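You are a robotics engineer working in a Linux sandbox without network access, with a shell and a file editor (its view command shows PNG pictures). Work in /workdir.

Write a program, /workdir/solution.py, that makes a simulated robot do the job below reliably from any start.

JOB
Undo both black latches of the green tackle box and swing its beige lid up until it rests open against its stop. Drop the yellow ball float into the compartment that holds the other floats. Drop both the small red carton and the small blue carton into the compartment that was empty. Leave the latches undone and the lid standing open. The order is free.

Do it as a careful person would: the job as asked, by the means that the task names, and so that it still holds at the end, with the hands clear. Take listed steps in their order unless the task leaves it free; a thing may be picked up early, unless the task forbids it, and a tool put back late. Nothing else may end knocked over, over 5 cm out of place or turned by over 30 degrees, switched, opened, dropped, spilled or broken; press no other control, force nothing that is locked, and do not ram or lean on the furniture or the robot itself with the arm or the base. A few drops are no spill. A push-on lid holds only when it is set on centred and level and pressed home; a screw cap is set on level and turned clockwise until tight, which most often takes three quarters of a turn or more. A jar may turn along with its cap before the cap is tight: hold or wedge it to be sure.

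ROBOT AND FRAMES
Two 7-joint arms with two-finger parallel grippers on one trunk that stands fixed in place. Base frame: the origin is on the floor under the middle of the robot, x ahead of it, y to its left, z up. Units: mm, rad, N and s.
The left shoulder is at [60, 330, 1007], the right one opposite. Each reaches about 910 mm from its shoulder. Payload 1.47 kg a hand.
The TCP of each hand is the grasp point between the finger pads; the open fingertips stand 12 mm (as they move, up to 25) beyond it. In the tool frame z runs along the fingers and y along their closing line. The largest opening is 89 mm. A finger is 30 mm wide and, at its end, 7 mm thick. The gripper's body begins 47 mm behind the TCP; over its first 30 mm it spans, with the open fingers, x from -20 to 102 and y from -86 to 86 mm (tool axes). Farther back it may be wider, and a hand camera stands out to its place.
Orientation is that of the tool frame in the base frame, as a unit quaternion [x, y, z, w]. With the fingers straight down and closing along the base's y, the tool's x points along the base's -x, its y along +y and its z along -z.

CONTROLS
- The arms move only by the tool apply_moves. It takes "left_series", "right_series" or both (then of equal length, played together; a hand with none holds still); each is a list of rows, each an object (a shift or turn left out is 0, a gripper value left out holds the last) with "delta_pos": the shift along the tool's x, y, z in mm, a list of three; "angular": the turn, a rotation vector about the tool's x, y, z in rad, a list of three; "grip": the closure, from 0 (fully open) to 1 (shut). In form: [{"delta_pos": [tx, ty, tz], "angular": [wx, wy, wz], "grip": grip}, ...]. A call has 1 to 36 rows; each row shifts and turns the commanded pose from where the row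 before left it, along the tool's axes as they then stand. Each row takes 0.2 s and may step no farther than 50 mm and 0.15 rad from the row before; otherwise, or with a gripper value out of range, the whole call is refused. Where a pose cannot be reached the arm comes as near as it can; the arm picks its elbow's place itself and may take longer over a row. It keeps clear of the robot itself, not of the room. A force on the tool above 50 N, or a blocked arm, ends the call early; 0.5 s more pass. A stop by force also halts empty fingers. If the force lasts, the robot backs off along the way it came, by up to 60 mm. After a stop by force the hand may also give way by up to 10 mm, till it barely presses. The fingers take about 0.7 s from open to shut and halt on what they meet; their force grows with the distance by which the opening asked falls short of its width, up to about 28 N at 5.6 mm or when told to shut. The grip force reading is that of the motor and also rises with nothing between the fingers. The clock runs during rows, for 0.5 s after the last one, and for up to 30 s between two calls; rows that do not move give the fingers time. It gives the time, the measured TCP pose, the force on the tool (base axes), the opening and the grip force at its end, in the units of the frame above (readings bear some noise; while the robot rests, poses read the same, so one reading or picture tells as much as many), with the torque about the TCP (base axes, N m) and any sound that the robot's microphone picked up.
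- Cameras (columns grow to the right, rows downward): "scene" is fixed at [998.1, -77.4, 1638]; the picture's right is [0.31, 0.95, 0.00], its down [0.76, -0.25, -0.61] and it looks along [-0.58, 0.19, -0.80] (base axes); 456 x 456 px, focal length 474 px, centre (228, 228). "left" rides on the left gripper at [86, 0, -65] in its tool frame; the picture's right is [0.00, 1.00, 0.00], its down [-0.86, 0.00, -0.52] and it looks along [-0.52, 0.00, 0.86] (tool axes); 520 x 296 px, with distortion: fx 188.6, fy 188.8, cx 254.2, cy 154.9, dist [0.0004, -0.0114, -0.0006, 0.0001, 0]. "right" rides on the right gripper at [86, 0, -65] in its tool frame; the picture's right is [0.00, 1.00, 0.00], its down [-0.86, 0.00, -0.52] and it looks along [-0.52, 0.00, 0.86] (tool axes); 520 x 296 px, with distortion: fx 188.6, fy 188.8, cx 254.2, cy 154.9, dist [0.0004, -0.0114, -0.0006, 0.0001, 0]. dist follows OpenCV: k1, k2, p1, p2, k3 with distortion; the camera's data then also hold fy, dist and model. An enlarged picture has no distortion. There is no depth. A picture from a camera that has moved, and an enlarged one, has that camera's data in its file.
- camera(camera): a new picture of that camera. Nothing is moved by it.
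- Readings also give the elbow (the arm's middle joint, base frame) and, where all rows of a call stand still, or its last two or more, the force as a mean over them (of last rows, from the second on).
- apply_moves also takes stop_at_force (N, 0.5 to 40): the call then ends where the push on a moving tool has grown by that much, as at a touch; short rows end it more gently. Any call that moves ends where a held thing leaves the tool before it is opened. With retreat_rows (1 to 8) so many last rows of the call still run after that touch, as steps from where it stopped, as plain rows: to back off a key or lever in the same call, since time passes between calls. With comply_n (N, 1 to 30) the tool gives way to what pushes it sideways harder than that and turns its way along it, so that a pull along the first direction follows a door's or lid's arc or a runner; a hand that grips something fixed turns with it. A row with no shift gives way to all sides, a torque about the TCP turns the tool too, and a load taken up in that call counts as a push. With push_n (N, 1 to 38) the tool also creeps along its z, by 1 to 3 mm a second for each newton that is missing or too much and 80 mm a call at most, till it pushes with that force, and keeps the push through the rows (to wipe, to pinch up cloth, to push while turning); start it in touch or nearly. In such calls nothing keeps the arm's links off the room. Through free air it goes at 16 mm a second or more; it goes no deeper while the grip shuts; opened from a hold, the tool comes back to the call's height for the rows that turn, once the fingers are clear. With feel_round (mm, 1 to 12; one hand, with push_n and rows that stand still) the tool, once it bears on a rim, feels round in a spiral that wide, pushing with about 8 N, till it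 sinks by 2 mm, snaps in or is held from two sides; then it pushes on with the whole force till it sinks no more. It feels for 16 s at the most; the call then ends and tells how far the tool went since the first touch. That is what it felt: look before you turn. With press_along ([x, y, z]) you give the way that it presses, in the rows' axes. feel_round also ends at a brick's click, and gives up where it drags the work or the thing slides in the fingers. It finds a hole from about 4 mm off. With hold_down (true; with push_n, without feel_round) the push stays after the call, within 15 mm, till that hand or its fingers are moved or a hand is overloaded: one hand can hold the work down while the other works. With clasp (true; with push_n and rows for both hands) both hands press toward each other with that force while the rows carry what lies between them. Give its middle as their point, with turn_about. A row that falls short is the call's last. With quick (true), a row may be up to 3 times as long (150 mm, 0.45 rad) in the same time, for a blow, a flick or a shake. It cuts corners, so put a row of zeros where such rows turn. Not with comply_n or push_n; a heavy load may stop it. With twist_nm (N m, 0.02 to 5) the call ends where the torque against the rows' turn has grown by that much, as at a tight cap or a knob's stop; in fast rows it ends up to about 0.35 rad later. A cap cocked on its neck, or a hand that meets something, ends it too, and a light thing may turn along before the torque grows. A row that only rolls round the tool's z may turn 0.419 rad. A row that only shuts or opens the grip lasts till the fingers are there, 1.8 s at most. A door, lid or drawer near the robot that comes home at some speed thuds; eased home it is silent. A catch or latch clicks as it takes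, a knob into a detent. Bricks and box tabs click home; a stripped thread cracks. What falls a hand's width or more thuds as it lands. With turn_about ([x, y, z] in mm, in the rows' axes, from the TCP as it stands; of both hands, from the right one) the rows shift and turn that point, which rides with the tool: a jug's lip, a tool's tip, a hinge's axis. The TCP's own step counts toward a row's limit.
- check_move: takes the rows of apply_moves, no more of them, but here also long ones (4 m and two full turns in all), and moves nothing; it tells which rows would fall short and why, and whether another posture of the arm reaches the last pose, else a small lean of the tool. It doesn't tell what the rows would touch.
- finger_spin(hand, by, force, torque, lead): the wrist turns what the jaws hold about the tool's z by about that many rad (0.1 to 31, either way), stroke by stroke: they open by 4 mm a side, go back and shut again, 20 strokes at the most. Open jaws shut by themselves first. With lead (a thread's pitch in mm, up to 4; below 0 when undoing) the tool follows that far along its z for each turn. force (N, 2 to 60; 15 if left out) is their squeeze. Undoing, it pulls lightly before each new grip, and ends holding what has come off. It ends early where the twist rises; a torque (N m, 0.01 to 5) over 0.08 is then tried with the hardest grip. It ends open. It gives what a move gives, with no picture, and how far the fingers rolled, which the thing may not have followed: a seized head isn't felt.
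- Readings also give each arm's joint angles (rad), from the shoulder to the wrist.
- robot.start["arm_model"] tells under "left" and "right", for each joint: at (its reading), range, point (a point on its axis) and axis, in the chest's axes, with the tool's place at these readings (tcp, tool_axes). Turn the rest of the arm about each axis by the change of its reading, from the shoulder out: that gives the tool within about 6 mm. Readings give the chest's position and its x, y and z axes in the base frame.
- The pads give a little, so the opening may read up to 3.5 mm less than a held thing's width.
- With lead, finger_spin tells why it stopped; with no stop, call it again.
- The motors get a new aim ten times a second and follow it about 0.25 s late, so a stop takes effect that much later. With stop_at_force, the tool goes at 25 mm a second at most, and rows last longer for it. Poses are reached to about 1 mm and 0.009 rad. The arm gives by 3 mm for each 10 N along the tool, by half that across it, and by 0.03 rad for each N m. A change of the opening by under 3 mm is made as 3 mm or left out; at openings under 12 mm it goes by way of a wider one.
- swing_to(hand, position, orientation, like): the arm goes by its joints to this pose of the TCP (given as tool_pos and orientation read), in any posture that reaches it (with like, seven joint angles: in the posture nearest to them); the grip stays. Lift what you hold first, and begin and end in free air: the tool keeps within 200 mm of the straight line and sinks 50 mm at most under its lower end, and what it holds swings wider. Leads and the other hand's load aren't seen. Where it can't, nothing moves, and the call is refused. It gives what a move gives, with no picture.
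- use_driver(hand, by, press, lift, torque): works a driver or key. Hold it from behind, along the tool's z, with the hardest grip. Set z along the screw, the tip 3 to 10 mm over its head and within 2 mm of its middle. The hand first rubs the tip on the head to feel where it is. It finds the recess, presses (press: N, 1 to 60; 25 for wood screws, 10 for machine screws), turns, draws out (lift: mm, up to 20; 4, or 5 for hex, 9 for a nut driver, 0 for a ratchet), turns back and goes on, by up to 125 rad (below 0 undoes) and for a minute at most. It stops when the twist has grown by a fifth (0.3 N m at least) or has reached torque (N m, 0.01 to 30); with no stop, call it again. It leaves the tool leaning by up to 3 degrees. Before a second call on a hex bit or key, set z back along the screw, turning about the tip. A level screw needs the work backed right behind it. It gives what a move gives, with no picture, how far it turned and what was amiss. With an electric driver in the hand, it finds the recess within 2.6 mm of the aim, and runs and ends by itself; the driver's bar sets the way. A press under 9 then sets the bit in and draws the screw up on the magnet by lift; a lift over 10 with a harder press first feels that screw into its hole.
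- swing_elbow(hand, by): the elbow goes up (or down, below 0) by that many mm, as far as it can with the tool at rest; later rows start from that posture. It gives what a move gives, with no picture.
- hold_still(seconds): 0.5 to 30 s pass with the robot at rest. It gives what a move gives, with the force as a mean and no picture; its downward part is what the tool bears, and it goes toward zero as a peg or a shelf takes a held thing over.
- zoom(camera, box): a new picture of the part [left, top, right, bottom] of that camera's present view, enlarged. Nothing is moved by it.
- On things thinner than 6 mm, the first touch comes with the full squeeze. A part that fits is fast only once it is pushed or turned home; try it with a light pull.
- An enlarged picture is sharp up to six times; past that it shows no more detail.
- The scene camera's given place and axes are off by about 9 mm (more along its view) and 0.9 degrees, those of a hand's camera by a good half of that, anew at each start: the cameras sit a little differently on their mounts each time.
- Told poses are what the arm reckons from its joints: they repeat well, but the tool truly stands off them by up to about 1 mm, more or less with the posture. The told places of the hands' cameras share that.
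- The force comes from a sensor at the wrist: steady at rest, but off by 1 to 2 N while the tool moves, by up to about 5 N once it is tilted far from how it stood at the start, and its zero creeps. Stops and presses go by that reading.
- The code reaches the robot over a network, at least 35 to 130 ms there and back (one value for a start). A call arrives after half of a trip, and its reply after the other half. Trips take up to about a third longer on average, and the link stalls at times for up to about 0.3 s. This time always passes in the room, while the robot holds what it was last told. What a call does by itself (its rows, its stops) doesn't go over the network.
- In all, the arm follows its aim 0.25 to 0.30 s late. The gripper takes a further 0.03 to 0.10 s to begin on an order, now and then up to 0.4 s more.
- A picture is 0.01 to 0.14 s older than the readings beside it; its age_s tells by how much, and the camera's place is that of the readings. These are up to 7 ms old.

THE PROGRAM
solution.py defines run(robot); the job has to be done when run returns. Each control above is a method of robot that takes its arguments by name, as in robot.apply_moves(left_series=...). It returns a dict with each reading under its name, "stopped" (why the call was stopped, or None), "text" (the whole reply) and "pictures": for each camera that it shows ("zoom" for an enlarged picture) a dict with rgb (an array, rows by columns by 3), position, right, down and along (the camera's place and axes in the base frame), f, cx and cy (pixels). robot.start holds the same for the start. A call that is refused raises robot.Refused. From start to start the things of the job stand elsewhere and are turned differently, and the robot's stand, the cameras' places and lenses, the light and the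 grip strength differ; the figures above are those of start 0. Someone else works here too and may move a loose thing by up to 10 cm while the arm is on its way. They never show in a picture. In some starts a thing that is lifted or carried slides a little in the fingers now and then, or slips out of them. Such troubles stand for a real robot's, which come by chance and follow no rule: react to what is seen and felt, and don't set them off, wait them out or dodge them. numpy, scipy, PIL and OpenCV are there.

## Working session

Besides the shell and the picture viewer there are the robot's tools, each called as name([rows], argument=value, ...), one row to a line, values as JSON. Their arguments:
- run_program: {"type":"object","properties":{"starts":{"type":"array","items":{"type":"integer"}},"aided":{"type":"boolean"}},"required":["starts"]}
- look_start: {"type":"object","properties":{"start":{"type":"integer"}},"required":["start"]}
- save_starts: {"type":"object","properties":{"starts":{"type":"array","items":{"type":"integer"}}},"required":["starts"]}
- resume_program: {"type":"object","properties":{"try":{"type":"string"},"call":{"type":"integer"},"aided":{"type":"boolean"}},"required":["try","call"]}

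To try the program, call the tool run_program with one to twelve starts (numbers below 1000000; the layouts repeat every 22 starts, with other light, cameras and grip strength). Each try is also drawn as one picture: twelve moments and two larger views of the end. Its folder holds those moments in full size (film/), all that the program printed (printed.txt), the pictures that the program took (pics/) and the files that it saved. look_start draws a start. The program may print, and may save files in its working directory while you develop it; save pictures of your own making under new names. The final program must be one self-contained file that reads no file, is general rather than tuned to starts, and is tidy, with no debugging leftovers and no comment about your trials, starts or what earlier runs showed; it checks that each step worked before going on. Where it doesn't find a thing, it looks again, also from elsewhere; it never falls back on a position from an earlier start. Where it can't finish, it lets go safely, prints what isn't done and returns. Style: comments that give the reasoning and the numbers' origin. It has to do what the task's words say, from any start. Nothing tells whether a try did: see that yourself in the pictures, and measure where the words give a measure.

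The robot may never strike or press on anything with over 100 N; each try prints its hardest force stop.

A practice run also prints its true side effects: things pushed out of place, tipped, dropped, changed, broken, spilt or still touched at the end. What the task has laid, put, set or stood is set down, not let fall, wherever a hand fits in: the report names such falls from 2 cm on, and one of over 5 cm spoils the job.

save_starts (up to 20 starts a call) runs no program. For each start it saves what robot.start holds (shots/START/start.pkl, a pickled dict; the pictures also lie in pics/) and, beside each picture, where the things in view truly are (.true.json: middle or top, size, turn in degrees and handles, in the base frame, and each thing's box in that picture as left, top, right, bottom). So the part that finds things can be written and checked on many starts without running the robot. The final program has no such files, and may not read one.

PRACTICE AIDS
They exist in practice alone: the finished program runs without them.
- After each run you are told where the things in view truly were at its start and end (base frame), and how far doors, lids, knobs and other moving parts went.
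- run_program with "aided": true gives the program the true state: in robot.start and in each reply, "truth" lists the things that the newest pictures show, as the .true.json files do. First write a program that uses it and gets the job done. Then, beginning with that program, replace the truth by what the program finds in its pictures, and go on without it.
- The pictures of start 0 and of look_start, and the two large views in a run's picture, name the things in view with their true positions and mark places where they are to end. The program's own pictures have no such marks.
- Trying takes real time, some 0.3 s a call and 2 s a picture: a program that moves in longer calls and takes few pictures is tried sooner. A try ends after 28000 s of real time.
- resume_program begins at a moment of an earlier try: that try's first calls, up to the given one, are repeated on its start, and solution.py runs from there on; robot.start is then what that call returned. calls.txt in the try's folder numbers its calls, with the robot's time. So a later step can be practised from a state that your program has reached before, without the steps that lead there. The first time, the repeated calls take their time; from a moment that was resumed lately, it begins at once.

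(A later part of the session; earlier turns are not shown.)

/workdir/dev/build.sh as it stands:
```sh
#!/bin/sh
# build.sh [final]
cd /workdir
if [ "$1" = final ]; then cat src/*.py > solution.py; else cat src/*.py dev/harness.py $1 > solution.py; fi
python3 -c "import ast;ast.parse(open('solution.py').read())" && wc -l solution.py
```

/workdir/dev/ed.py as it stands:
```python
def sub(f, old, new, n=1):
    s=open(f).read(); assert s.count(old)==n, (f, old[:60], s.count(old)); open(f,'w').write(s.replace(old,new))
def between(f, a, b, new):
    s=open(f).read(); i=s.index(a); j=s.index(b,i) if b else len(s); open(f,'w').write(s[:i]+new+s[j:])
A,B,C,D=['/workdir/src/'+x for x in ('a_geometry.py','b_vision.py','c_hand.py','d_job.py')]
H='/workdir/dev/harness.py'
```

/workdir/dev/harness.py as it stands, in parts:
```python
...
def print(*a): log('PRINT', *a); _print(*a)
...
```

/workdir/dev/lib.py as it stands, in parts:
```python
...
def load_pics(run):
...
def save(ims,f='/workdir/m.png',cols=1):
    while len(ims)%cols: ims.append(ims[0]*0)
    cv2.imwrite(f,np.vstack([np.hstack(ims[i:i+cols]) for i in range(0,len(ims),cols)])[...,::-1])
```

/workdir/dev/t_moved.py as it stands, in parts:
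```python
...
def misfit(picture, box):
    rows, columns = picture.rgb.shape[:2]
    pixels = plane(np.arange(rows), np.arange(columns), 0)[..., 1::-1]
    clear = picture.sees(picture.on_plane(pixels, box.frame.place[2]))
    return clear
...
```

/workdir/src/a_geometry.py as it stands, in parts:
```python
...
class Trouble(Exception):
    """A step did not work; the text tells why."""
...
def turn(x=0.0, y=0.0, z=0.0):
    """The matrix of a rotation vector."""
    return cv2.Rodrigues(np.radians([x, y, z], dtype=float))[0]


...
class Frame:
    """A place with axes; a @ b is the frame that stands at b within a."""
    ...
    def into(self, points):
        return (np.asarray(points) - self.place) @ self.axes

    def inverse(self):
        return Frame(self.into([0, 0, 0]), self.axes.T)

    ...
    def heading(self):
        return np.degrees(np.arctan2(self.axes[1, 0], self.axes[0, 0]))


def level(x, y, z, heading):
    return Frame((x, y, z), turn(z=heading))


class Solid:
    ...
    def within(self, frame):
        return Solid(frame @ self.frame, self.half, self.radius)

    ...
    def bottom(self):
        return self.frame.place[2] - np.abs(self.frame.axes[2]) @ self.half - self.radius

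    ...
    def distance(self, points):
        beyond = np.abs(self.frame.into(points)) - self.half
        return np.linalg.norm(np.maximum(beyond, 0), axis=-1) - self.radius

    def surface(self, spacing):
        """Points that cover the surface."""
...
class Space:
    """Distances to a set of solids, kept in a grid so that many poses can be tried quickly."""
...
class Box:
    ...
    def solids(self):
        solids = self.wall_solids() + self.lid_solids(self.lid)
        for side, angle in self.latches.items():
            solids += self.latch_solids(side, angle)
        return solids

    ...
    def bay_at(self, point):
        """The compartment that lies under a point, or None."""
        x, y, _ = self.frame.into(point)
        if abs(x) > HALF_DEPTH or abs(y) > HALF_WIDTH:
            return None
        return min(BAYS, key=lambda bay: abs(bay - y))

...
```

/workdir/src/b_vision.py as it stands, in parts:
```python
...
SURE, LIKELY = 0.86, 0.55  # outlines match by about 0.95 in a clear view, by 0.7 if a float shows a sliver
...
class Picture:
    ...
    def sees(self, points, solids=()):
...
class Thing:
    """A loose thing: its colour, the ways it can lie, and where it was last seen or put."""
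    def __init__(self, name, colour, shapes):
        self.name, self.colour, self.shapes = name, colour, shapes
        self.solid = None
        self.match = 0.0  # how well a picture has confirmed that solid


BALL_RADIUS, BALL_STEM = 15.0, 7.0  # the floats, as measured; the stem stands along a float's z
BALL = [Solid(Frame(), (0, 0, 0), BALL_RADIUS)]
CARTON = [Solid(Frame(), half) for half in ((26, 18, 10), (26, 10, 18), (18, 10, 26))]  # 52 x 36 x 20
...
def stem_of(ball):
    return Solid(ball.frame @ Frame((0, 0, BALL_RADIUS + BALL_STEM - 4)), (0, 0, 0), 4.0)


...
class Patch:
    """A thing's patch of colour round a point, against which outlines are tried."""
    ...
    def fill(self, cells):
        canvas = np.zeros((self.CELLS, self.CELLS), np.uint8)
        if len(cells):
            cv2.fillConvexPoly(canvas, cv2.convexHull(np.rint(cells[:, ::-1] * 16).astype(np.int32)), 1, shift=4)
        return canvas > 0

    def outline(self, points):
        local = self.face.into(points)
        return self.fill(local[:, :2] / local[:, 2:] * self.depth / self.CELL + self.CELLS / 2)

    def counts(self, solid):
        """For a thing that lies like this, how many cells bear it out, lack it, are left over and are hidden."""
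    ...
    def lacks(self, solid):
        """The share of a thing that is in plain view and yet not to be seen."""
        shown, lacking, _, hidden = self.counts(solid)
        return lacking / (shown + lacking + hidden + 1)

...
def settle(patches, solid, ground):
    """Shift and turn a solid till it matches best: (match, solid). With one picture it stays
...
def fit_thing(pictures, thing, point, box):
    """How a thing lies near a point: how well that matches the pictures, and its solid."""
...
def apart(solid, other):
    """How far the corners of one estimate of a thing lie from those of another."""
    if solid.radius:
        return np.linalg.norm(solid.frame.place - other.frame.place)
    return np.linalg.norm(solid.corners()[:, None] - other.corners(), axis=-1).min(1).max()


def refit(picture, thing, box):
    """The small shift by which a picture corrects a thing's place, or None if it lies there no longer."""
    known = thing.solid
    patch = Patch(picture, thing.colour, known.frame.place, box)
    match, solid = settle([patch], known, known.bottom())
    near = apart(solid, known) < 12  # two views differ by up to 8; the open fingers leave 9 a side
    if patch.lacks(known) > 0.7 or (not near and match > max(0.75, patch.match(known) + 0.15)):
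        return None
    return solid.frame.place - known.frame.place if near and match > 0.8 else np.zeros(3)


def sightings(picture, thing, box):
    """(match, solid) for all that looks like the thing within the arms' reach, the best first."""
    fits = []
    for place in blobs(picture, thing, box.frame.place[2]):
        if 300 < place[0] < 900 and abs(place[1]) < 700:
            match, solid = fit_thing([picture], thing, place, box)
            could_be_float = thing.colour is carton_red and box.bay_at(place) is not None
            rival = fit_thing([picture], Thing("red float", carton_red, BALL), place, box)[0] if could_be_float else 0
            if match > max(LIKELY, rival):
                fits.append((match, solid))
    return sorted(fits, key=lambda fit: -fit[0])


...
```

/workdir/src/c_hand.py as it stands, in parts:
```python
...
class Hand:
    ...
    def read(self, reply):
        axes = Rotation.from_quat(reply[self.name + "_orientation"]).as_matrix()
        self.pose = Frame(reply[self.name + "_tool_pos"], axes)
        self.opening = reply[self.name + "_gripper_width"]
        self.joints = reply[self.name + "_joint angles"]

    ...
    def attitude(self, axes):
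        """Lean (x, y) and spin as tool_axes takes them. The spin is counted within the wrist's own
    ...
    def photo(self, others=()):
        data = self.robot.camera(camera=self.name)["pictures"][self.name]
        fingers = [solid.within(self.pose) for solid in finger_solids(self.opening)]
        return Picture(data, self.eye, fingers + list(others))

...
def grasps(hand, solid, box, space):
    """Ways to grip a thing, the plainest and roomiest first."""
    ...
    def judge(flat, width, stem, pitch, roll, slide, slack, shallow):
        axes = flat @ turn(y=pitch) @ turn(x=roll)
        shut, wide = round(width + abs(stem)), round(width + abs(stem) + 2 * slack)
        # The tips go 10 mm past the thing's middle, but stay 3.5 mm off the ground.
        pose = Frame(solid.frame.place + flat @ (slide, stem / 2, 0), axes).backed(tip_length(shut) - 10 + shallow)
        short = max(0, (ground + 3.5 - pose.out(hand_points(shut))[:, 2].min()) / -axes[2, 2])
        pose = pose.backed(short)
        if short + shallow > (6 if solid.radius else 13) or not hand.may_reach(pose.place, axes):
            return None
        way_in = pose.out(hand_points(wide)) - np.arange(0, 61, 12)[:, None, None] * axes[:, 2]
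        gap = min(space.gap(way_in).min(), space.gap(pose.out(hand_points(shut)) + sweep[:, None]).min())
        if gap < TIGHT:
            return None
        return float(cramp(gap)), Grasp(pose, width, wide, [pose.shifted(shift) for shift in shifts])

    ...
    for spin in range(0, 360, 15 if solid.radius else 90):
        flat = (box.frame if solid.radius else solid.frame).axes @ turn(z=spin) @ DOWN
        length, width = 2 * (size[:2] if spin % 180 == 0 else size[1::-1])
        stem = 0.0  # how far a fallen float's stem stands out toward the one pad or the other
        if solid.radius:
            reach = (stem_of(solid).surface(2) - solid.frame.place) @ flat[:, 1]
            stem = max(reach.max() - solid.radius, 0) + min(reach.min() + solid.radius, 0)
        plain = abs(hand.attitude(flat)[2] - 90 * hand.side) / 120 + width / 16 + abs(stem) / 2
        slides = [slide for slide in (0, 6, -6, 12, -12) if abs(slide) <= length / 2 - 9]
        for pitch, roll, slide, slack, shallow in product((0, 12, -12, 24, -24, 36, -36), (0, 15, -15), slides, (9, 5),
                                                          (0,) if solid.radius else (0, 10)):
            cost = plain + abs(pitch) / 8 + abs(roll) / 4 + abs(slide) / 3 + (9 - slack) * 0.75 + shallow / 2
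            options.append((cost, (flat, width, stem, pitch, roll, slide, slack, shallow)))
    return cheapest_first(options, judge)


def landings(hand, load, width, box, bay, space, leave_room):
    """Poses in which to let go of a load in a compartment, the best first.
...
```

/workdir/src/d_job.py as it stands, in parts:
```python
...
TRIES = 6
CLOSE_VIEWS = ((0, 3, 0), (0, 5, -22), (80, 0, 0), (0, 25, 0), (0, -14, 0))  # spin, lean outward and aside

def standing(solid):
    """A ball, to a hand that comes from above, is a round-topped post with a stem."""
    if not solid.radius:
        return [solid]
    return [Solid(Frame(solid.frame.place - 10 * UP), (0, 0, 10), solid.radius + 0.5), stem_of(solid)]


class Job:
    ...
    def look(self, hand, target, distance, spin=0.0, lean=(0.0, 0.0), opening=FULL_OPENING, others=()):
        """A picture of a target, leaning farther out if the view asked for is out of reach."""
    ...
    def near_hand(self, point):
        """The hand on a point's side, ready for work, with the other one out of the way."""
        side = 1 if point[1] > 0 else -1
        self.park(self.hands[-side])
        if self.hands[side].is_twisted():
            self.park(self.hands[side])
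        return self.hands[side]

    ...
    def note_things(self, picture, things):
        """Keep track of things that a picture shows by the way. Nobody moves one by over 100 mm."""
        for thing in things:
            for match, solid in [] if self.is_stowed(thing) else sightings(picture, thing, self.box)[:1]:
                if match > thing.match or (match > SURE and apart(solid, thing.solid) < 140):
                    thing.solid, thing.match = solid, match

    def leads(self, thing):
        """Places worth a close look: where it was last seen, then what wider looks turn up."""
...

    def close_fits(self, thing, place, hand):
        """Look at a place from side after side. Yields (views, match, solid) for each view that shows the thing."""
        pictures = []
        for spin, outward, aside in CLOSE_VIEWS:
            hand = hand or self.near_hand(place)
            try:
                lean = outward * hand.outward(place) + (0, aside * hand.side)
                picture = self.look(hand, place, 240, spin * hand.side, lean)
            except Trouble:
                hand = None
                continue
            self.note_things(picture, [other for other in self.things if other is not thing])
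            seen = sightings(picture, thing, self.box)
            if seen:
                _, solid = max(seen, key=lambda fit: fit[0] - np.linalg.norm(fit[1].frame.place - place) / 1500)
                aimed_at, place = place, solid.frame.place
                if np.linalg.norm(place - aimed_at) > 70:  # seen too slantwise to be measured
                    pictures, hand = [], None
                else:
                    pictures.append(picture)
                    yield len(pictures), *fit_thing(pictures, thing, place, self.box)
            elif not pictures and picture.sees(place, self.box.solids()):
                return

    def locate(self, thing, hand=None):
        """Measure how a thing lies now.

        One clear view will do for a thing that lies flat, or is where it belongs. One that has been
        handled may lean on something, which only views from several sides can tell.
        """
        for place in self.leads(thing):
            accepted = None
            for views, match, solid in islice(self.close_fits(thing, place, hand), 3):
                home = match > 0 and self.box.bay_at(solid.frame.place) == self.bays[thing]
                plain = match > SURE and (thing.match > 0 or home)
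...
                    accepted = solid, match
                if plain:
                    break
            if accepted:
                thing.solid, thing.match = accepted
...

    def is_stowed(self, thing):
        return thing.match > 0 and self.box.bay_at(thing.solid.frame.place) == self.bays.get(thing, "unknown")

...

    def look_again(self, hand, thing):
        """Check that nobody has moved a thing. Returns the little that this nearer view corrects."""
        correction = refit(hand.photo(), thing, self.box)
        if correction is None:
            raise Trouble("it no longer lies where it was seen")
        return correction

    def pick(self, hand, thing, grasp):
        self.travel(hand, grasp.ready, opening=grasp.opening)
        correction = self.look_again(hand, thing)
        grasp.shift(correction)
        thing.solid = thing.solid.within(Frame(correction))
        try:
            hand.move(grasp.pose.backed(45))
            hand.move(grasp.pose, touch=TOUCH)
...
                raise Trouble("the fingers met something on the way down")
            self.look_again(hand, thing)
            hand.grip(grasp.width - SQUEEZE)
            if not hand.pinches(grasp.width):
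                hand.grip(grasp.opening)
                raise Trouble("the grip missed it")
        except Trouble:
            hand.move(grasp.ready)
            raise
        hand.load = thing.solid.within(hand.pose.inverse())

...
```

View /workdir/m.png

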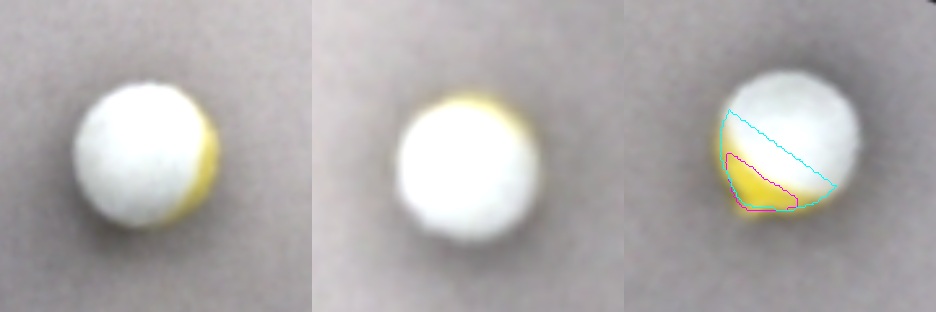

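```bash
cd /workdir && python3 - <<'E'
exec(open('/workdir/dev/ed.py').read())
sub(D, "CLOSE_VIEWS = ((0, 3, 0), (0, 5, -22), (80, 0, 0), (0, 25, 0), (0, -14, 0))  # spin, lean outward and aside",
       "CLOSE_VIEWS = ((0, 3, 0), (80, 0, 0), (0, -14, -22), (170, 0, 0), (0, 25, 0))  # spin, lean outward and aside")
between(D, '    def close_fits(', '    def is_stowed(', '''    def close_fits(self, thing, place, hand):
        """Look at a place from side after side. Yields (views, match, solid) as views show the thing."""
        pictures = []
        for spin, outward, aside in CLOSE_VIEWS:
            hand = hand or self.near_hand(place)
            try:
                lean = outward * hand.outward(place) + (0, aside * hand.side)
                picture = self.look(hand, place, 240, spin * hand.side, lean)
            except Trouble:
                hand = None
                continue
            self.note_things(picture, [other for other in self.things if other is not thing])
            seen = sightings(picture, thing, self.box)
            if seen:
                _, solid = max(seen, key=lambda fit: fit[0] - np.linalg.norm(fit[1].frame.place - place) / 1500)
                aimed_at, place = place, solid.frame.place
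                pictures.append(picture)
                if np.linalg.norm(place - aimed_at) > 70:  # seen too slantwise to go by this view alone
                    hand = None
                else:
                    yield len(pictures), *fit_thing(pictures[-3:], thing, place, self.box)
            elif not pictures and thing.shapes is CARTON and picture.sees(place, self.box.solids()):
                return  # a float may be there all the same, with its white half to the camera

    def locate(self, thing, hand=None):
        """Measure how a thing lies now.

        One clear view will do for a thing that lies flat, or is where it belongs. One that has been
        handled may lean on something, which only views from several sides can tell.
        """
        for place in self.leads(thing):
            accepted = None
            for views, match, solid in self.close_fits(thing, place, hand):
                plain = match > SURE and (thing.match > 0 or self.box.bay_at(solid.frame.place) == self.bays[thing])
                if plain or (views > 1 and match > LIKELY):
                    accepted = solid, match
                if plain or (views > 2 and accepted):
                    break
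            if accepted:
                thing.solid, thing.match = accepted
                return
            hand = None
        thing.match = 0.0  # its last known place is still kept clear
        raise Trouble(f"the {thing.name} was not found")

''')
E
cat dev/t_plan.py
```

```text
import pickle,glob,sys,time,json
exec(''.join(open(f).read() for f in sorted(glob.glob('src/[abc]_*.py'))))
np.set_printoptions(precision=0,suppress=True,linewidth=200)
class R: pass
def pillar(s):
    return [Solid(s.frame.shifted(-10*UP),(0,0,10),s.radius+.5),Solid(s.frame.shifted(15*UP),(0,0,3),4)] if s.radius else [s]
rng=np.random.default_rng(0)
for n in map(int,sys.argv[1:]) if len(sys.argv)>1 else range(22):
    th={}
    for c in('scene','left','right'):
        for t in json.load(open(f'shots/{n}/pics/000_{c}.true.json'))['things']: th.setdefault(t['name'],t)
    r=R(); r.start=pickle.load(open(f'shots/{n}/start.pkl','rb')); H={s:Hand(r,h) for s,h in((1,'left'),(-1,'right'))}
    X,Y,_=th['tackle box lid']['centre']; box=Box(level(X+4,Y,760,0)); box.lid=104; box.latches={1:80,-1:80}
    S={k:(BALL[0] if 'float' in k else CARTON[0]).within(level(*th[k]['centre'][:2],775 if 'float' in k else 770,th[k]['yaw'])) for k in('fishing float','carton of swivels','carton of snaps')}
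    fl=[BALL[0].within(box.frame@Frame((x,rng.uniform(-20,20),19))) for x in(-50,0,50)]
    for k in list(S):
        t=time.time(); hand=H[1 if S[k].frame.place[1]>0 else -1]
        space=Space(box.frame,box.solids()+[p for s in fl+[S[j] for j in S if j!=k] for p in pillar(s)])
        bay=0 if 'float' in k else -102
        for i,g in enumerate(grasps(hand,S[k],box,space)):
            load=S[k].within(g.pose.inverse())
            L=next(landings(hand,load,g.width,box,bay,space,'swivels' in k),None)
            if L: break
        else: print(n,k,'NO PLAN'); continue
        s2=load.within(L)
        print(n,k[-7:],hand.name[0],i,'pick',hand.attitude(g.pose.axes),int(g.width),g.opening,'out',len(g.way_out),'gap %.0f'%space.gap(g.pose.out(hand_points(g.opening))),'| place',hand.attitude(L.axes),box.frame.into(s2.frame.place)-[0,bay,0],'fall %.0f'%(s2.surface(5)[:,2].min()-764),'gaps %.0f %.0f'%(space.gap(s2.surface(5)),space.gap(L.out(hand_points(round(g.width+8))))),'t %.1f'%(time.time()-t))
        S[k]=Solid(level(*s2.frame.place[:2],764+s2.half[2]+s2.radius,s2.frame.heading()),s2.half,s2.radius)
```

```bash
cd /workdir && cat > dev/t_wrong.py <<'E'
"""share of random poses in wrong bays / by walls for which a grasp and landing exist"""
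exec(open('/workdir/dev/lib.py').read())
import time,sys
from multiprocessing import Pool
class R: pass
r=R(); r.start=pickle.load(open('/workdir/shots/0/start.pkl','rb')); H={s:Hand(r,h) for s,h in((1,'left'),(-1,'right'))}
def one(a):
    kind,seed=a; rng=np.random.default_rng(seed)
    box=Box(level(662,rng.choice([0,50,100]),760,2)); box.lid=104; box.latches={1:80,-1:80}
    fl=[BALL[0].within(box.frame@Frame((x,rng.uniform(-25,25),19))) for x in(-55,0,55)]+[BALL[0].within(box.frame@Frame((rng.choice([-28,28]),rng.choice([-28,28]),19)))]
    obst=box.solids()+[p for s in fl for p in standing(s)]
    while True:
        if kind=='ball':
            s=BALL[0].within(box.frame@Frame((rng.uniform(-66,66),-102+rng.uniform(-34,34),19),turn(z=rng.uniform(0,360))@turn(y=rng.choice([105,124]))))
        else:
            sh=CARTON[rng.choice(3,p=[.6,.3,.1])]
            y={'floats':rng.uniform(-40,40),'sinkers':102+rng.uniform(-40,40),'end':rng.choice([-1,1])*rng.uniform(165,195)}[kind]
            s=sh.within(box.frame@level(rng.uniform(-60,40),y,sh.half[2]+4*(kind!='end'),rng.uniform(0,180)))
        pts=np.concatenate([p.surface(4) for p in ([s,stem_of(s)] if s.radius else [s])])
        if min(o.distance(pts).min() for o in obst)>0.3: break
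    space=Space(box.frame,obst); t=time.time(); near=1 if s.frame.place[1]>0 else -1
    for hand in (H[near],H[-near]):
        for g in islice(grasps(hand,s,box,space),12):
            if next(landings(hand,s.within(g.pose.inverse()),g.width,box,0 if kind=='ball' else -102,space,False),None):
                return kind,True,time.time()-t,box.frame.into(s.frame.place),s.half,hand.attitude(g.pose.axes)
    return kind,False,time.time()-t,box.frame.into(s.frame.place),s.half,s.frame.heading()
Rs=Pool(2).map(one,[(k,i) for k in('ball','floats','sinkers','end') for i in range(30)])
for k in('ball','floats','sinkers','end'):
    q=[x for x in Rs if x[0]==k]; print(k,sum(x[1] for x in q),'/',len(q),'t max %.1f'%max(x[2] for x in q))
    if len(sys.argv)>1:
        for x in q:
            if not x[1]: print('   ',x[3].round(),x[4],round(x[5]))
E
time python3 dev/t_wrong.py v
```

```text
ball 22 / 30 t max 3.4
    [ 55. -77.  19.] [0. 0. 0.] 153
    [  57. -131.   19.] [0. 0. 0.] -131
    [ 59. -94.  19.] [0. 0. 0.] -177
    [-63. -77.  19.] [0. 0. 0.] 129
    [ -57. -129.   19.] [0. 0. 0.] 177
    [  63. -107.   19.] [0. 0. 0.] -138
    [ 64. -78.  19.] [0. 0. 0.] 123
    [ -63. -109.   19.] [0. 0. 0.] -41
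floats 13 / 30 t max 1.3
    [-49. -11.  22.] [26. 10. 18.] 39
    [ 13. -31.  30.] [18. 10. 26.] 28
    [-50.  24.  22.] [26. 10. 18.] 30
    [31. 17. 22.] [26. 10. 18.] 93
    [21. 16. 30.] [18. 10. 26.] 111
    [ 15. -11.  30.] [18. 10. 26.] 46
    [-44.  32.  22.] [26. 10. 18.] -178
    [16. 22. 22.] [26. 10. 18.] 6
    [38.  9. 30.] [18. 10. 26.] 54
    [-25. -26.  30.] [18. 10. 26.] 32
    [-43.  16.  22.] [26. 10. 18.] 4
    [-38. -19.  30.] [18. 10. 26.] 171
    [-39. -29.  22.] [26. 10. 18.] 18
    [-6. 19. 22.] [26. 10. 18.] 155
    [32. 32. 30.] [18. 10. 26.] 161
    [-13. -33.  30.] [18. 10. 26.] 170
    [20. 21. 30.] [18. 10. 26.] 130
sinkers 30 / 30 t max 0.8
end 30 / 30 t max 0.6
real	0m45.532s
user	1m23.243s
sys	0m2.971s
```

```bash
cd /workdir && python3 - <<'E'
exec(open('/workdir/dev/ed.py').read())
between(C, '        slides = [slide for slide in', '            options.append(', '''        slides = [slide for slide in (0, 6, -6, 12, -12, 17, -17) if abs(slide) <= length / 2 - 9]
        shallows = [0] if solid.radius else [shallow for shallow in (0, 10, 18, 26) if shallow <= size[2]]
        for pitch, roll, slide, slack, shallow in product((0, 12, -12, 24, -24, 36, -36), (0, 14, -14, 28, -28),
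                                                          slides, (9, 5, 3), shallows):
            cost = plain + abs(pitch) / 8 + abs(roll) / 4 + abs(slide) / 3 + (9 - slack) * 0.75 + shallow / 2
''')
sub(C, "(6 if solid.radius else 13) or", "(6 if solid.radius else size[2] + 3) or")
E
time python3 dev/t_wrong.py v
```

```text
ball 22 / 30 t max 3.5
    [ 55. -77.  19.] [0. 0. 0.] 153
    [  57. -131.   19.] [0. 0. 0.] -131
    [ 59. -94.  19.] [0. 0. 0.] -177
    [-63. -77.  19.] [0. 0. 0.] 129
    [ -57. -129.   19.] [0. 0. 0.] 177
    [  63. -107.   19.] [0. 0. 0.] -138
    [ 64. -78.  19.] [0. 0. 0.] 123
    [ -63. -109.   19.] [0. 0. 0.] -41
floats 27 / 30 t max 6.2
    [-50.  24.  22.] [26. 10. 18.] 30
    [31. 17. 22.] [26. 10. 18.] 93
    [-44.  32.  22.] [26. 10. 18.] -178
sinkers 30 / 30 t max 2.7
end 30 / 30 t max 0.9
real	1m7.857s
user	2m7.436s
sys	0m3.427s
```

```bash
cd /workdir && python3 - <<'E'
exec(open('/workdir/dev/ed.py').read())
sub(C, "shallows = [0] if solid.radius else", "shallows = (0, 6) if solid.radius else")
E
sed -i "s/for k in('ball','floats','sinkers','end')/for k in KINDS/g; s/^class R: pass/class R: pass\nKINDS=sys.argv[1:] or ('ball','floats','sinkers','end')/" dev/t_wrong.py; time python3 dev/t_wrong.py ball; dev/build.sh dev/e_drop.py
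```

```text
ball 25 / 30 t max 5.0
    [ 55. -77.  19.] [0. 0. 0.] 153
    [  57. -131.   19.] [0. 0. 0.] -131
    [-63. -77.  19.] [0. 0. 0.] 129
    [ -57. -129.   19.] [0. 0. 0.] 177
    [ 64. -78.  19.] [0. 0. 0.] 123
1723 solution.py
real	0m37.804s
user	1m9.492s
sys	0m1.194s
```

run_program(starts=[69,70,71,72,73,74], aided=true)

```text
start 69: the program ran to its end; ended at 450 s after 294 calls; force stops 0; side effects: none; picture: runs/034_start69/film.png
truly, at the start (base frame, mm): left tackle box latch middle [561.0, 145.0, 823.0], turned to -0.0 degrees (shut 0.0, open 80.0); right tackle box latch middle [561.0, -45.0, 823.0], turned to -0.0 degrees (shut 0.0, open 80.0); tackle box lid middle [649.0, 50.0, 827.0], turned to -0.0 degrees (shut 0.0, open 104.0); fishing float middle [524.0, -117.0, 778.0], turned 65.0 degrees; carton of swivels middle [518.0, -210.0, 770.0], turned 115.0 degrees; carton of snaps middle [508.0, 211.0, 770.0], turned 146.0 degrees
truly, at the end (base frame, mm): left tackle box latch middle [553.0, 137.0, 807.0], turned to 80.0 degrees (shut 0.0, open 80.0); right tackle box latch middle [558.0, -53.0, 807.0], turned to 80.0 degrees (shut 0.0, open 80.0); tackle box lid middle [776.0, 48.0, 906.0], turned to 104.0 degrees (shut 0.0, open 104.0); fishing float middle [711.0, 78.0, 782.0], turned 38.0 degrees; tackle box float compartment top [664.0, 44.0, 764.0], turned -89.0 degrees; carton of swivels middle [699.0, -65.0, 774.0], turned 93.0 degrees; tackle box flasher compartment top [666.0, -58.0, 764.0], turned -89.0 degrees; carton of snaps middle [636.0, -69.0, 774.0], turned 122.0 degrees; small lead sinker middle [599.0, 153.0, 770.0], turned -91.0 degrees; small lead sinker middle [628.0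, 145.0, 770.0], turned -98.0 degrees
truly, parts that move: left tackle box latch turns from 0 (shut) to 80 (open) degrees: -0 at the start, -0 to 80 on the way, 80 at the end; right tackle box latch turns from 0 (shut) to 80 (open) degrees: -0 at the start, -0 to 80 on the way, 80 at the end; tackle box lid turns from 0 (shut) to 104 (open) degrees: -0 at the start, -0 to 104 on the way, 104 at the end
trying the yellow float again, since injected
trying the blue carton again, since injected
trying the red carton again, since injected
all done

start 70: the program ran to its end; ended at 434 s after 287 calls; force stops 0; side effects: none; picture: runs/034_start70/film.png
truly, at the start (base frame, mm): left tackle box latch middle [561.0, 195.0, 823.0], turned to -0.0 degrees (shut 0.0, open 80.0); right tackle box latch middle [561.0, 5.0, 823.0], turned to -0.0 degrees (shut 0.0, open 80.0); tackle box lid middle [649.0, 100.0, 827.0], turned to -0.0 degrees (shut 0.0, open 104.0); fishing float middle [548.0, -362.0, 778.0], turned -136.0 degrees; carton of swivels middle [579.0, -447.0, 770.0], turned 170.0 degrees; carton of snaps middle [609.0, 318.0, 770.0], turned -6.0 degrees
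truly, at the end (base frame, mm): left tackle box latch middle [552.0, 192.0, 807.0], turned to 80.0 degrees (shut 0.0, open 80.0); right tackle box latch middle [555.0, 2.0, 807.0], turned to 80.0 degrees (shut 0.0, open 80.0); tackle box lid middle [775.0, 100.0, 906.0], turned to 104.0 degrees (shut 0.0, open 104.0); fishing float middle [708.0, 124.0, 778.0], turned 144.0 degrees; tackle box float compartment top [662.0, 98.0, 764.0], turned -89.0 degrees; carton of swivels middle [703.0, -17.0, 774.0], turned 90.0 degrees; tackle box flasher compartment top [663.0, -4.0, 764.0], turned -89.0 degrees; carton of snaps middle [646.0, 111.0, 774.0], turned -23.0 degrees; small lead sinker middle [598.0, 207.0, 770.0], turned -91.0 degrees; small lead sinker middle [628.0, 199.0, 770.0], turned -98.0 degrees; medium lead sinker middle [659.0, 207.0, 772.0], turned -79.0 degrees
truly, parts that move: left tackle box latch turns from 0 (shut) to 80 (open) degrees: -0 at the start, -0 to 80 on the way, 80 at the end; right tackle box latch turns from 0 (shut) to 80 (open) degrees: -0 at the start, -0 to 80 on the way, 80 at the end; tackle box lid turns from 0 (shut) to 104 (open) degrees: -0 at the start, -0 to 104 on the way, 104 at the end
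trying the yellow float again, since injected
trying the blue carton again, since injected
trying the red carton again, since injected
going on, though no grip on the red carton is clear and in reach
going on, though no grip on the red carton is clear and in reach
not done: putting in the red carton

start 71: the program ran to its end; ended at 413 s after 288 calls; force stops 0; side effects: none; picture: runs/034_start71/film.png
truly, at the start (base frame, mm): left tackle box latch middle [561.0, 195.0, 823.0], turned to -0.0 degrees (shut 0.0, open 80.0); right tackle box latch middle [561.0, 5.0, 823.0], turned to -0.0 degrees (shut 0.0, open 80.0); tackle box lid middle [649.0, 100.0, 827.0], turned to -0.0 degrees (shut 0.0, open 104.0); fishing float middle [519.0, -265.0, 778.0], turned -127.0 degrees; carton of swivels middle [683.0, -183.0, 770.0], turned -128.0 degrees; carton of snaps middle [682.0, 403.0, 770.0], turned 14.0 degrees
truly, at the end (base frame, mm): left tackle box latch middle [554.0, 189.0, 807.0], turned to 80.0 degrees (shut 0.0, open 80.0); right tackle box latch middle [562.0, -1.0, 807.0], turned to 80.0 degrees (shut 0.0, open 80.0); tackle box lid middle [779.0, 104.0, 906.0], turned to 104.0 degrees (shut 0.0, open 104.0); fishing float middle [671.0, 75.0, 780.0], turned -69.0 degrees; tackle box float compartment top [666.0, 98.0, 764.0], turned -88.0 degrees; carton of swivels middle [713.0, -8.0, 774.0], turned 92.0 degrees; tackle box flasher compartment top [671.0, -4.0, 764.0], turned -88.0 degrees; carton of snaps middle [634.0, 24.0, 790.0], turned 19.0 degrees; small lead sinker middle [599.0, 205.0, 770.0], turned -90.0 degrees; small lead sinker middle [629.0, 198.0, 770.0], turned -97.0 degrees; medium lead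 sinker middle [660.0, 207.0, 772.0], turned -78.0 degrees
truly, parts that move: left tackle box latch turns from 0 (shut) to 80 (open) degrees: -0 at the start, -0 to 80 on the way, 80 at the end; right tackle box latch turns from 0 (shut) to 80 (open) degrees: -0 at the start, -0 to 80 on the way, 80 at the end; tackle box lid turns from 0 (shut) to 104 (open) degrees: -0 at the start, -0 to 104 on the way, 104 at the end
trying the yellow float again, since injected
trying the blue carton again, since it no longer lies where it was seen
trying the blue carton again, since injected
trying the red carton again, since injected
all done

start 72: the program ran to its end; ended at 457 s after 300 calls; force stops 0; side effects: none; picture: runs/034_start72/film.png
truly, at the start (base frame, mm): left tackle box latch middle [561.0, 145.0, 823.0], turned to -0.0 degrees (shut 0.0, open 80.0); right tackle box latch middle [561.0, -45.0, 823.0], turned to -0.0 degrees (shut 0.0, open 80.0); tackle box lid middle [649.0, 50.0, 827.0], turned to -0.0 degrees (shut 0.0, open 104.0); fishing float middle [653.0, -150.0, 778.0], turned -31.0 degrees; carton of swivels middle [516.0, -303.0, 770.0], turned -146.0 degrees; carton of snaps middle [690.0, 333.0, 770.0], turned -112.0 degrees
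truly, at the end (base frame, mm): left tackle box latch middle [550.0, 143.0, 807.0], turned to 80.0 degrees (shut 0.0, open 80.0); right tackle box latch middle [549.0, -47.0, 807.0], turned to 80.0 degrees (shut 0.0, open 80.0); tackle box lid middle [771.0, 47.0, 906.0], turned to 104.0 degrees (shut 0.0, open 104.0); fishing float middle [657.0, 22.0, 778.0], turned -176.0 degrees; tackle box float compartment top [658.0, 47.0, 764.0], turned -90.0 degrees; carton of swivels middle [694.0, -63.0, 774.0], turned -91.0 degrees; tackle box flasher compartment top [658.0, -55.0, 764.0], turned -90.0 degrees; carton of snaps middle [632.0, -59.0, 774.0], turned -120.0 degrees; small lead sinker middle [597.0, 157.0, 770.0], turned -93.0 degrees; small lead sinker middle [626.0, 149.0, 770.0], turned -99.0 degrees
truly, parts that move: left tackle box latch turns from 0 (shut) to 80 (open) degrees: -0 at the start, -0 to 80 on the way, 80 at the end; right tackle box latch turns from 0 (shut) to 80 (open) degrees: -0 at the start, -0 to 80 on the way, 80 at the end; tackle box lid turns from 0 (shut) to 104 (open) degrees: -0 at the start, -0 to 104 on the way, 104 at the end
trying the yellow float again, since injected
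trying the blue carton again, since injected
solution.py:592: RuntimeWarning: invalid value encountered in cast
  cv2.fillConvexPoly(canvas, cv2.convexHull(np.rint(cells[:, ::-1] * 16).astype(np.int32)), 1, shift=4)
trying the red carton again, since injected
all done

start 73: the program ran to its end; ended at 471 s after 310 calls; force stops 0; side effects: none; picture: runs/034_start73/film.png
truly, at the start (base frame, mm): left tackle box latch middle [561.0, 145.0, 823.0], turned to -0.0 degrees (shut 0.0, open 80.0); right tackle box latch middle [561.0, -45.0, 823.0], turned to -0.0 degrees (shut 0.0, open 80.0); tackle box lid middle [649.0, 50.0, 827.0], turned to -0.0 degrees (shut 0.0, open 104.0); fishing float middle [711.0, -298.0, 778.0], turned 127.0 degrees; carton of swivels middle [505.0, -473.0, 770.0], turned -35.0 degrees; carton of snaps middle [718.0, 316.0, 770.0], turned 63.0 degrees
truly, at the end (base frame, mm): left tackle box latch middle [552.0, 138.0, 807.0], turned to 80.0 degrees (shut 0.0, open 80.0); right tackle box latch middle [558.0, -52.0, 807.0], turned to 80.0 degrees (shut 0.0, open 80.0); tackle box lid middle [776.0, 50.0, 906.0], turned to 104.0 degrees (shut 0.0, open 104.0); fishing float middle [664.0, 16.0, 778.0], turned -33.0 degrees; tackle box float compartment top [663.0, 45.0, 764.0], turned -88.0 degrees; carton of swivels middle [706.0, -63.0, 774.0], turned -88.0 degrees; tackle box flasher compartment top [666.0, -57.0, 764.0], turned -88.0 degrees; carton of snaps middle [646.0, -40.0, 774.0], turned 92.0 degrees; small lead sinker middle [598.0, 154.0, 770.0], turned -91.0 degrees; small lead sinker middle [627.0, 146.0, 770.0], turned -97.0 degrees
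truly, parts that move: left tackle box latch turns from 0 (shut) to 80 (open) degrees: -0 at the start, -0 to 80 on the way, 80 at the end; right tackle box latch turns from 0 (shut) to 80 (open) degrees: -0 at the start, -0 to 80 on the way, 80 at the end; tackle box lid turns from 0 (shut) to 104 (open) degrees: -0 at the start, -0 to 104 on the way, 104 at the end
trying the yellow float again, since injected
trying the blue carton again, since it no longer lies where it was seen
trying the blue carton again, since injected
trying the red carton again, since injected
all done

start 74: the program ran to its end; ended at 841 s after 548 calls; force stops 0; side effects: float tipped; picture: runs/034_start74/film.png
truly, at the start (base frame, mm): left tackle box latch middle [561.0, 145.0, 823.0], turned to -0.0 degrees (shut 0.0, open 80.0); right tackle box latch middle [561.0, -45.0, 823.0], turned to -0.0 degrees (shut 0.0, open 80.0); tackle box lid middle [649.0, 50.0, 827.0], turned to -0.0 degrees (shut 0.0, open 104.0); fishing float middle [657.0, -166.0, 778.0], turned -91.0 degrees; carton of swivels middle [615.0, -438.0, 770.0], turned -110.0 degrees; carton of snaps middle [627.0, 344.0, 770.0], turned 40.0 degrees
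truly, at the end (base frame, mm): left tackle box latch middle [552.0, 143.0, 807.0], turned to 80.0 degrees (shut 0.0, open 80.0); right tackle box latch middle [556.0, -47.0, 807.0], turned to 80.0 degrees (shut 0.0, open 80.0); tackle box lid middle [775.0, 51.0, 906.0], turned to 104.0 degrees (shut 0.0, open 104.0); fishing float middle [711.0, -161.0, 774.0], turned -105.0 degrees; tackle box float compartment top [662.0, 49.0, 764.0], turned -89.0 degrees; carton of swivels middle [704.0, -62.0, 774.0], turned -88.0 degrees; tackle box flasher compartment top [664.0, -53.0, 764.0], turned -89.0 degrees; carton of snaps middle [634.0, 30.0, 782.0], turned 60.0 degrees; small lead sinker middle [598.0, 158.0, 770.0], turned -91.0 degrees; small lead sinker middle [628.0, 150.0, 770.0], turned -98.0 degrees
truly, parts that move: left tackle box latch turns from 0 (shut) to 80 (open) degrees: -0 at the start, -0 to 80 on the way, 80 at the end; right tackle box latch turns from 0 (shut) to 80 (open) degrees: -0 at the start, -0 to 80 on the way, 80 at the end; tackle box lid turns from 0 (shut) to 104 (open) degrees: -0 at the start, -0 to 104 on the way, 104 at the end
trying the yellow float again, since injected
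trying the yellow float again, since it no longer lies where it was seen
trying the yellow float again, since it no longer lies where it was seen
trying the yellow float again, since it no longer lies where it was seen
trying the yellow float again, since it no longer lies where it was seen
trying the yellow float again, since it no longer lies where it was seen
trying the blue carton again, since injected
trying the red carton again, since injected
trying the red carton again, since the grip missed it
going on, though no grip on the red carton is clear and in reach
trying the yellow float again, since it no longer lies where it was seen
trying the yellow float again, since it no longer lies where it was seen
trying the yellow float again, since it no longer lies where it was seen
trying the yellow float again, since it no longer lies where it was seen
trying the yellow float again, since it no longer lies where it was seen
trying the yellow float again, since it no longer lies where it was seen
going on, though no grip on the red carton is clear and in reach
not done: putting in the yellow float, putting in the red carton
```

```bash
cd /workdir; sed -n '/INJECTED yellow/,/again, since it no longer/p' runs/034_start74/log.txt | grep -v " mv " | cut -c7-150 | head -24; for s in 70 74; do sed -n '/INJECTED red/,$p' runs/034_start$s/log.txt | grep -E "INJ|LOCATED red|GRASP|PRINT.*red|w [0-9.]+ .*grip" | cut -c7-150 | head -8; done; grep -h "PRE None" runs/034_start7[13]/log.txt
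```

```text
#126 INJECTED yellow float [  -0.9 -198.7  111.3]
#126 >> release
#128 PRINT trying the yellow float again, since injected
#134   seen blue carton [('0.85', [618.0, -444.0, 770.0], 10)] err [ 3.1 -5.9 -0.4] yaw 8 tilt (0, 0)
#137   seen blue carton [('0.80', [616.0, -447.0, 770.0], 10)] err [ 0.7 -8.9 -0.4] yaw 6 tilt (0, 0)
#137   seen yellow float [('0.67', [710.0, -163.0, 775.0], 0)] err [-1.3 -2.2  3.6] yaw 0 tilt (109, 105)
#140   seen red carton [('0.63', [624.0, 344.0, 770.0], 10)] err [-2.8  0.1 -0.4] yaw -53 tilt (0, 0)
#140   seen yellow float [('0.94', [708.0, -160.0, 775.0], 0)] err [-2.7  0.7  3.6] yaw 0 tilt (110, 105)
#140   JOINT 2 0.72 ([0.0, 0.0, 0.0], 109) err [-2.7  0.5  4.5] yaw 0 tilt (109, 105)
#143   seen blue carton [('0.88', [613.0, -445.0, 770.0], 10)] err [-1.8 -6.6 -0.4] yaw -0 tilt (0, 0)
#143   seen yellow float [('0.95', [709.0, -161.0, 775.0], 0)] err [-2.2  0.2  3.6] yaw 0 tilt (102, 105)
#143   JOINT 3 0.79 ([0.0, 0.0, 0.0], 107) err [-2.7  0.3  4. ] yaw 0 tilt (107, 105)
#143 LOCATED yellow float [ 708.3 -160.7  775. ] 0.79 err [-2.7  0.3  4. ] yaw 0 tilt (107, 105) bay None
#145 LANDING (array([ -4. , -28. ,  31.8]), array([  0.,   0., -89.]))
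#145 GRASP right [ 709.9 -159.8  789.5] [  0.   0. -59.] 30.0 52 1
#145 >> pick
#151 PRE [0. 0. 0.] err [-2.7  0.3  4. ] yaw 0 tilt (107, 105)
#154 PRE None err [-2.7  0.3  4. ] yaw 0 tilt (107, 105)
#155 PRINT trying the yellow float again, since it no longer lies where it was seen
#241 INJECTED red carton [-19.8  -9.9 109.6]
#243 PRINT trying the red carton again, since injected
#255 LOCATED red carton [635.9 107.5 773.7] 0.77 err [-10.1  -3.5  -0.3] yaw -90 tilt (0, 0) bay 0.0
#258 PRINT going on, though no grip on the red carton is clear and in reach
#273 LOCATED red carton [646.  111.5 773.8] 0.80 err [-0.   0.5 -0.2] yaw 1 tilt (0, 0) bay 0.0
#276 PRINT going on, though no grip on the red carton is clear and in reach
#287 PRINT not done: putting in the red carton
#332 INJECTED red carton [-20.3 -67.2 107.7]
#334 PRINT trying the red carton again, since injected
#346 LOCATED red carton [632.3  27.5 791.5] 0.74 err [ 0.3 -3.5  9.5] yaw -1 tilt (9, 90) bay 0.0
#351 GRASP left [634.4  43.6 829.1] [ -3.1 -23.1  60. ] 20.0 38 1
#360 PRINT trying the red carton again, since the grip missed it
#372 LOCATED red carton [635.2  27.7 783.3] 0.85 err [ 1.2 -2.3  1.3] yaw 4 tilt (4, 90) bay 0.0
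#375 PRINT going on, though no grip on the red carton is clear and in reach
#395 GRASP right [ 709.7 -160.4  789.1] [  0.    0.  -58.8] 30.0 52 1
  262 #175 PRE None err [ 78.5 -56.2   0.1] yaw 1 tilt (0, 0)
  294 #180 PRE None err [-10.6  40.8  -0.8] yaw -5 tilt (0, 0)
```

```bash
cd /workdir && cat > /tmp/t3.py <<'E'
exec(open('/workdir/dev/lib.py').read())
ims=[]; th=Thing('y',yellow,BALL); A=load_pics('034_start74'); P=[p for p in A if p.n in (137,140,143)]
m,q=fit_thing(P,th,np.array([708.,-160,775]),P[0].box)
for n in (151,154):
    p=[p for p in A if p.n==n][0]; pa=Patch(p,yellow,q.frame.place,p.box); m2,q2=settle([pa],q,q.bottom())
    print(pa.counts(q),pa.lacks(q),pa.match(q),m2,apart(q,q2)); ims.append(np.clip(p.rgb*1.6,0,255).astype(np.uint8))
for r,n in (('034_start70',273),('034_start74',372)):
    p=[p for p in load_pics(r) if p.n<=n][-2]; ims.append(np.clip(p.rgb*1.6,0,255).astype(np.uint8))
save(ims,cols=2)
E
python3 /tmp/t3.py
```

```text
(np.int64(981), np.int64(1139), np.int64(15), np.int64(4)) 0.536 0.4590547496490407 0.502306967984934 2.649064751539166
(np.int64(1093), np.int64(1003), np.int64(17), np.int64(0)) 0.4783023366714354 0.5170293282876064 0.7712382445141066 18.40577521322474
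```

View /workdir/m.png

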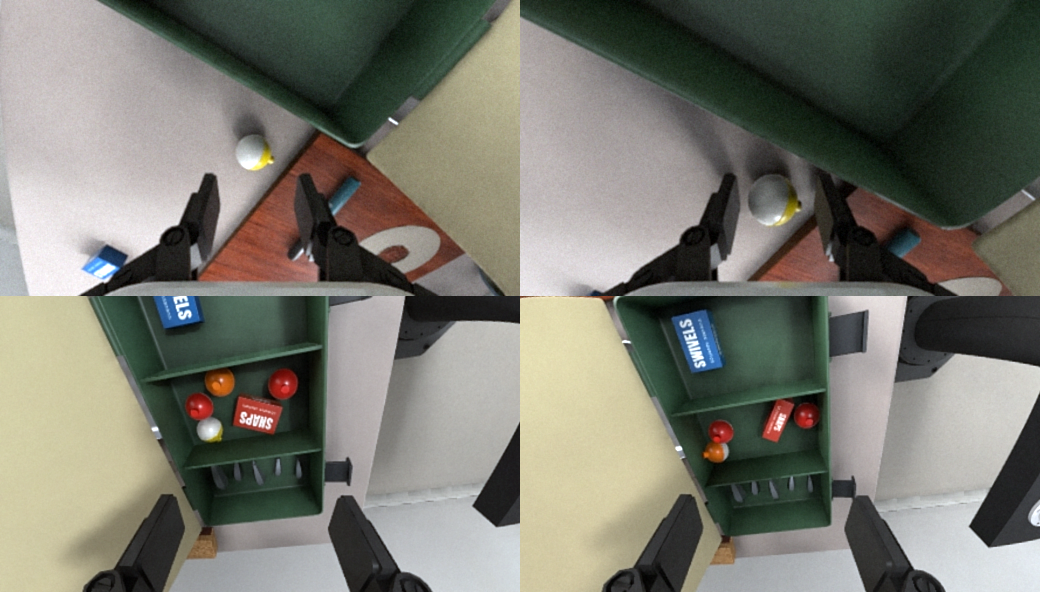

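```bash
cd /workdir && python3 - <<'E'
exec(open('/workdir/dev/ed.py').read())
between(B, 'def refit(', 'def sightings(', '''def refit(picture, thing, box):
    """The small shift by which a picture corrects a thing's place, or None if that place is bare."""
    known = thing.solid
    patch = Patch(picture, thing.colour, known.frame.place, box)
    if patch.lacks(known) > 0.7:
        return None
    match, solid = settle([patch], known, known.bottom())
    # Two good views differ by up to 8 mm; a larger shift is more likely a misfit.
    return solid.frame.place - known.frame.place if match > 0.8 and apart(solid, known) < 12 else np.zeros(3)


''')
sub(B, '''        self.match = 0.0  # how well a picture has confirmed that solid
''', '''        self.match = 0.0  # how well a picture has confirmed that solid
        self.missed = []  # the solids as which it has been looked for in vain
''')
sub(B, '''        local = self.face.into(points)
        return self.fill(local[:, :2] / local[:, 2:] * self.depth / self.CELL + self.CELLS / 2)
''', '''        local = self.face.into(points)
        slopes = np.clip(local[:, :2] / np.maximum(local[:, 2:], 1.0), -2, 2)
        return self.fill(slopes * self.depth / self.CELL + self.CELLS / 2)
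''')
between(D, '    def look_again(self', '    def pick(self', '''    def look_again(self, hand, thing):
        """Check that nobody has moved a thing. Returns the little that this nearer view corrects.

        If it has been found again where it seemed to be missing, only the hand's shadow hides it.
        """
        correction = refit(hand.photo(), thing, self.box)
        if correction is None and all(apart(thing.solid, solid) > 12 for solid in thing.missed):
            thing.missed.append(thing.solid)
            raise Trouble("it no longer lies where it was seen")
        return np.zeros(3) if correction is None else correction

''')
E
dev/build.sh; sed -n '/def look_again/,/def do/p' src/d_job.py
```

```text
1705 solution.py
    def look_again(self, hand, thing):
        """Check that nobody has moved a thing. Returns the little that this nearer view corrects.

        If it has been found again where it seemed to be missing, only the hand's shadow hides it.
        """
        correction = refit(hand.photo(), thing, self.box)
        if correction is None and all(apart(thing.solid, solid) > 12 for solid in thing.missed):
            thing.missed.append(thing.solid)
            raise Trouble("it no longer lies where it was seen")
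        return np.zeros(3) if correction is None else correction

    def pick(self, hand, thing, grasp):
        self.travel(hand, grasp.ready, opening=grasp.opening)
        correction = self.look_again(hand, thing)
        grasp.shift(correction)
        thing.solid = thing.solid.within(Frame(correction))
        try:
            hand.move(grasp.pose.backed(45))
            hand.move(grasp.pose, touch=TOUCH)
            if np.linalg.norm(hand.pose.place - grasp.pose.place) > 7:  # the tips were to go 10 past its middle
                raise Trouble("the fingers met something on the way down")
            self.look_again(hand, thing)
            hand.grip(grasp.width - SQUEEZE)
            if not hand.pinches(grasp.width):
                hand.grip(grasp.opening)
                raise Trouble("the grip missed it")
        except Trouble:
            hand.move(grasp.ready)
            raise
        hand.load = thing.solid.within(hand.pose.inverse())

    def put(self, hand, thing, grasp):
        """Set the thing that the hand holds down in its compartment or, failing that, put it back."""
        thing.solid = None
        try:
            self.carry_in(hand, thing, grasp)
        except Trouble as trouble:
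            if not isinstance(trouble, Dropped):
                self.take_back(hand, grasp)
            raise
        finally:
            self.release(hand, thing, max(grasp.width, hand.opening) + RELEASE)

    def low_way(self, hand, grasp):
        """A way close over the table to the middle of the box's nearer end, and up there, or None.

        What slips out on this way neither falls far nor lands near the table's front edge.
        """
        frame, place = self.box.frame, hand.load.within(grasp.pose).frame.place
        if self.box.bay_at(place) is not None:
            return None
        x, y, _ = frame.into(place)
        start = [*grasp.way_out[:-1], Frame((*grasp.way_out[-1].place[:2], grasp.pose.place[2] + SKIM), grasp.pose.axes)]
        ways = []
        for margin, round_corner in product((45, 60, 80), (False, True)):
            aside = np.sign(y) * (HALF_WIDTH + margin) - y
            gate = grasp.pose.shifted(frame.axes @ (-x, aside, SKIM))
            corner = [start[-1].shifted(frame.axes @ (0, aside, 0))] if round_corner else []
            ways.append([*start, *corner, gate, self.above(gate, hand.load)])
        return self.first_clear(hand, ways)

    def carry_in(self, hand, thing, grasp):
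        grasp.way_out = self.low_way(hand, grasp) or grasp.way_out
        self.follow(hand, grasp.way_out)
        landing, inspected = None, False
        for _ in range(TRIES):
            if not hand.pinches(grasp.width):
                raise Dropped("it is no longer between the fingers")
            # The thing may have slid in the fingers, and someone may have moved the box.
            picture = hand.photo()
            match, load = fit_load(picture, thing, hand.pose, hand.load)
            if match < SURE:
                load = hand.load
            changed = landing is None or apart(load, hand.load) > 5
            if not changed and not inspected and box_has_moved(picture, self.box):
                self.inspect_box(hand, opening=None)
                changed = inspected = True
            if changed:
                hand.load = load
                landing = self.choose_landing(hand, thing, load, max(grasp.width, hand.opening), self.space())
                if landing is None:
                    break
                self.travel(hand, self.above(landing, load))
            elif self.lower(hand, landing):
                return
            else:
                hand.move(self.above(landing, hand.load))
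                landing = None
        raise Trouble("it could not be set down in the box")

    def take_back(self, hand, grasp):
        """Lower a load to where it came from or, if there is no way there, straight down."""
        way = self.route(hand, grasp.way_out[-1])
        if way is None:
            down = [hand.aim.shifted((grasp.pose.place[2] - hand.aim.place[2]) * UP)]
        else:
            self.follow(hand, way)
            down = grasp.way_out[-2::-1] + [grasp.pose]
        for pose in down:
            if hand.move(pose, touch=TOUCH):
                return

    def lower(self, hand, landing):
        """Returns whether the load got down to the floor, or within 15 mm of it."""
        hand.move(landing, touch=TOUCH)
        fall = hand.load.within(hand.pose).bottom() - self.box.frame.place[2] - FLOOR
        return fall < 15 or np.linalg.norm(hand.pose.place - landing.place) < 3

    def release(self, hand, thing, opening):
        """Open, note where the thing should now lie, and rise over the rim."""
        load, hand.load = hand.load.within(hand.pose), None
        x, y, _ = load.frame.place
        height = self.box.ground_at(load.frame.place) + load.half[2] + load.radius
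        thing.solid = Solid(level(x, y, height, load.frame.heading()), load.half, load.radius)
        hand.grip(opening)
        lowest = hand.pose.out(hand.points(opening))[:, 2].min()
        hand.move(hand.aim.shifted(max(0, self.box.frame.place[2] + CARRY_RISE - lowest) * UP), step=25)

    # ---- the whole

    def do(self):
```

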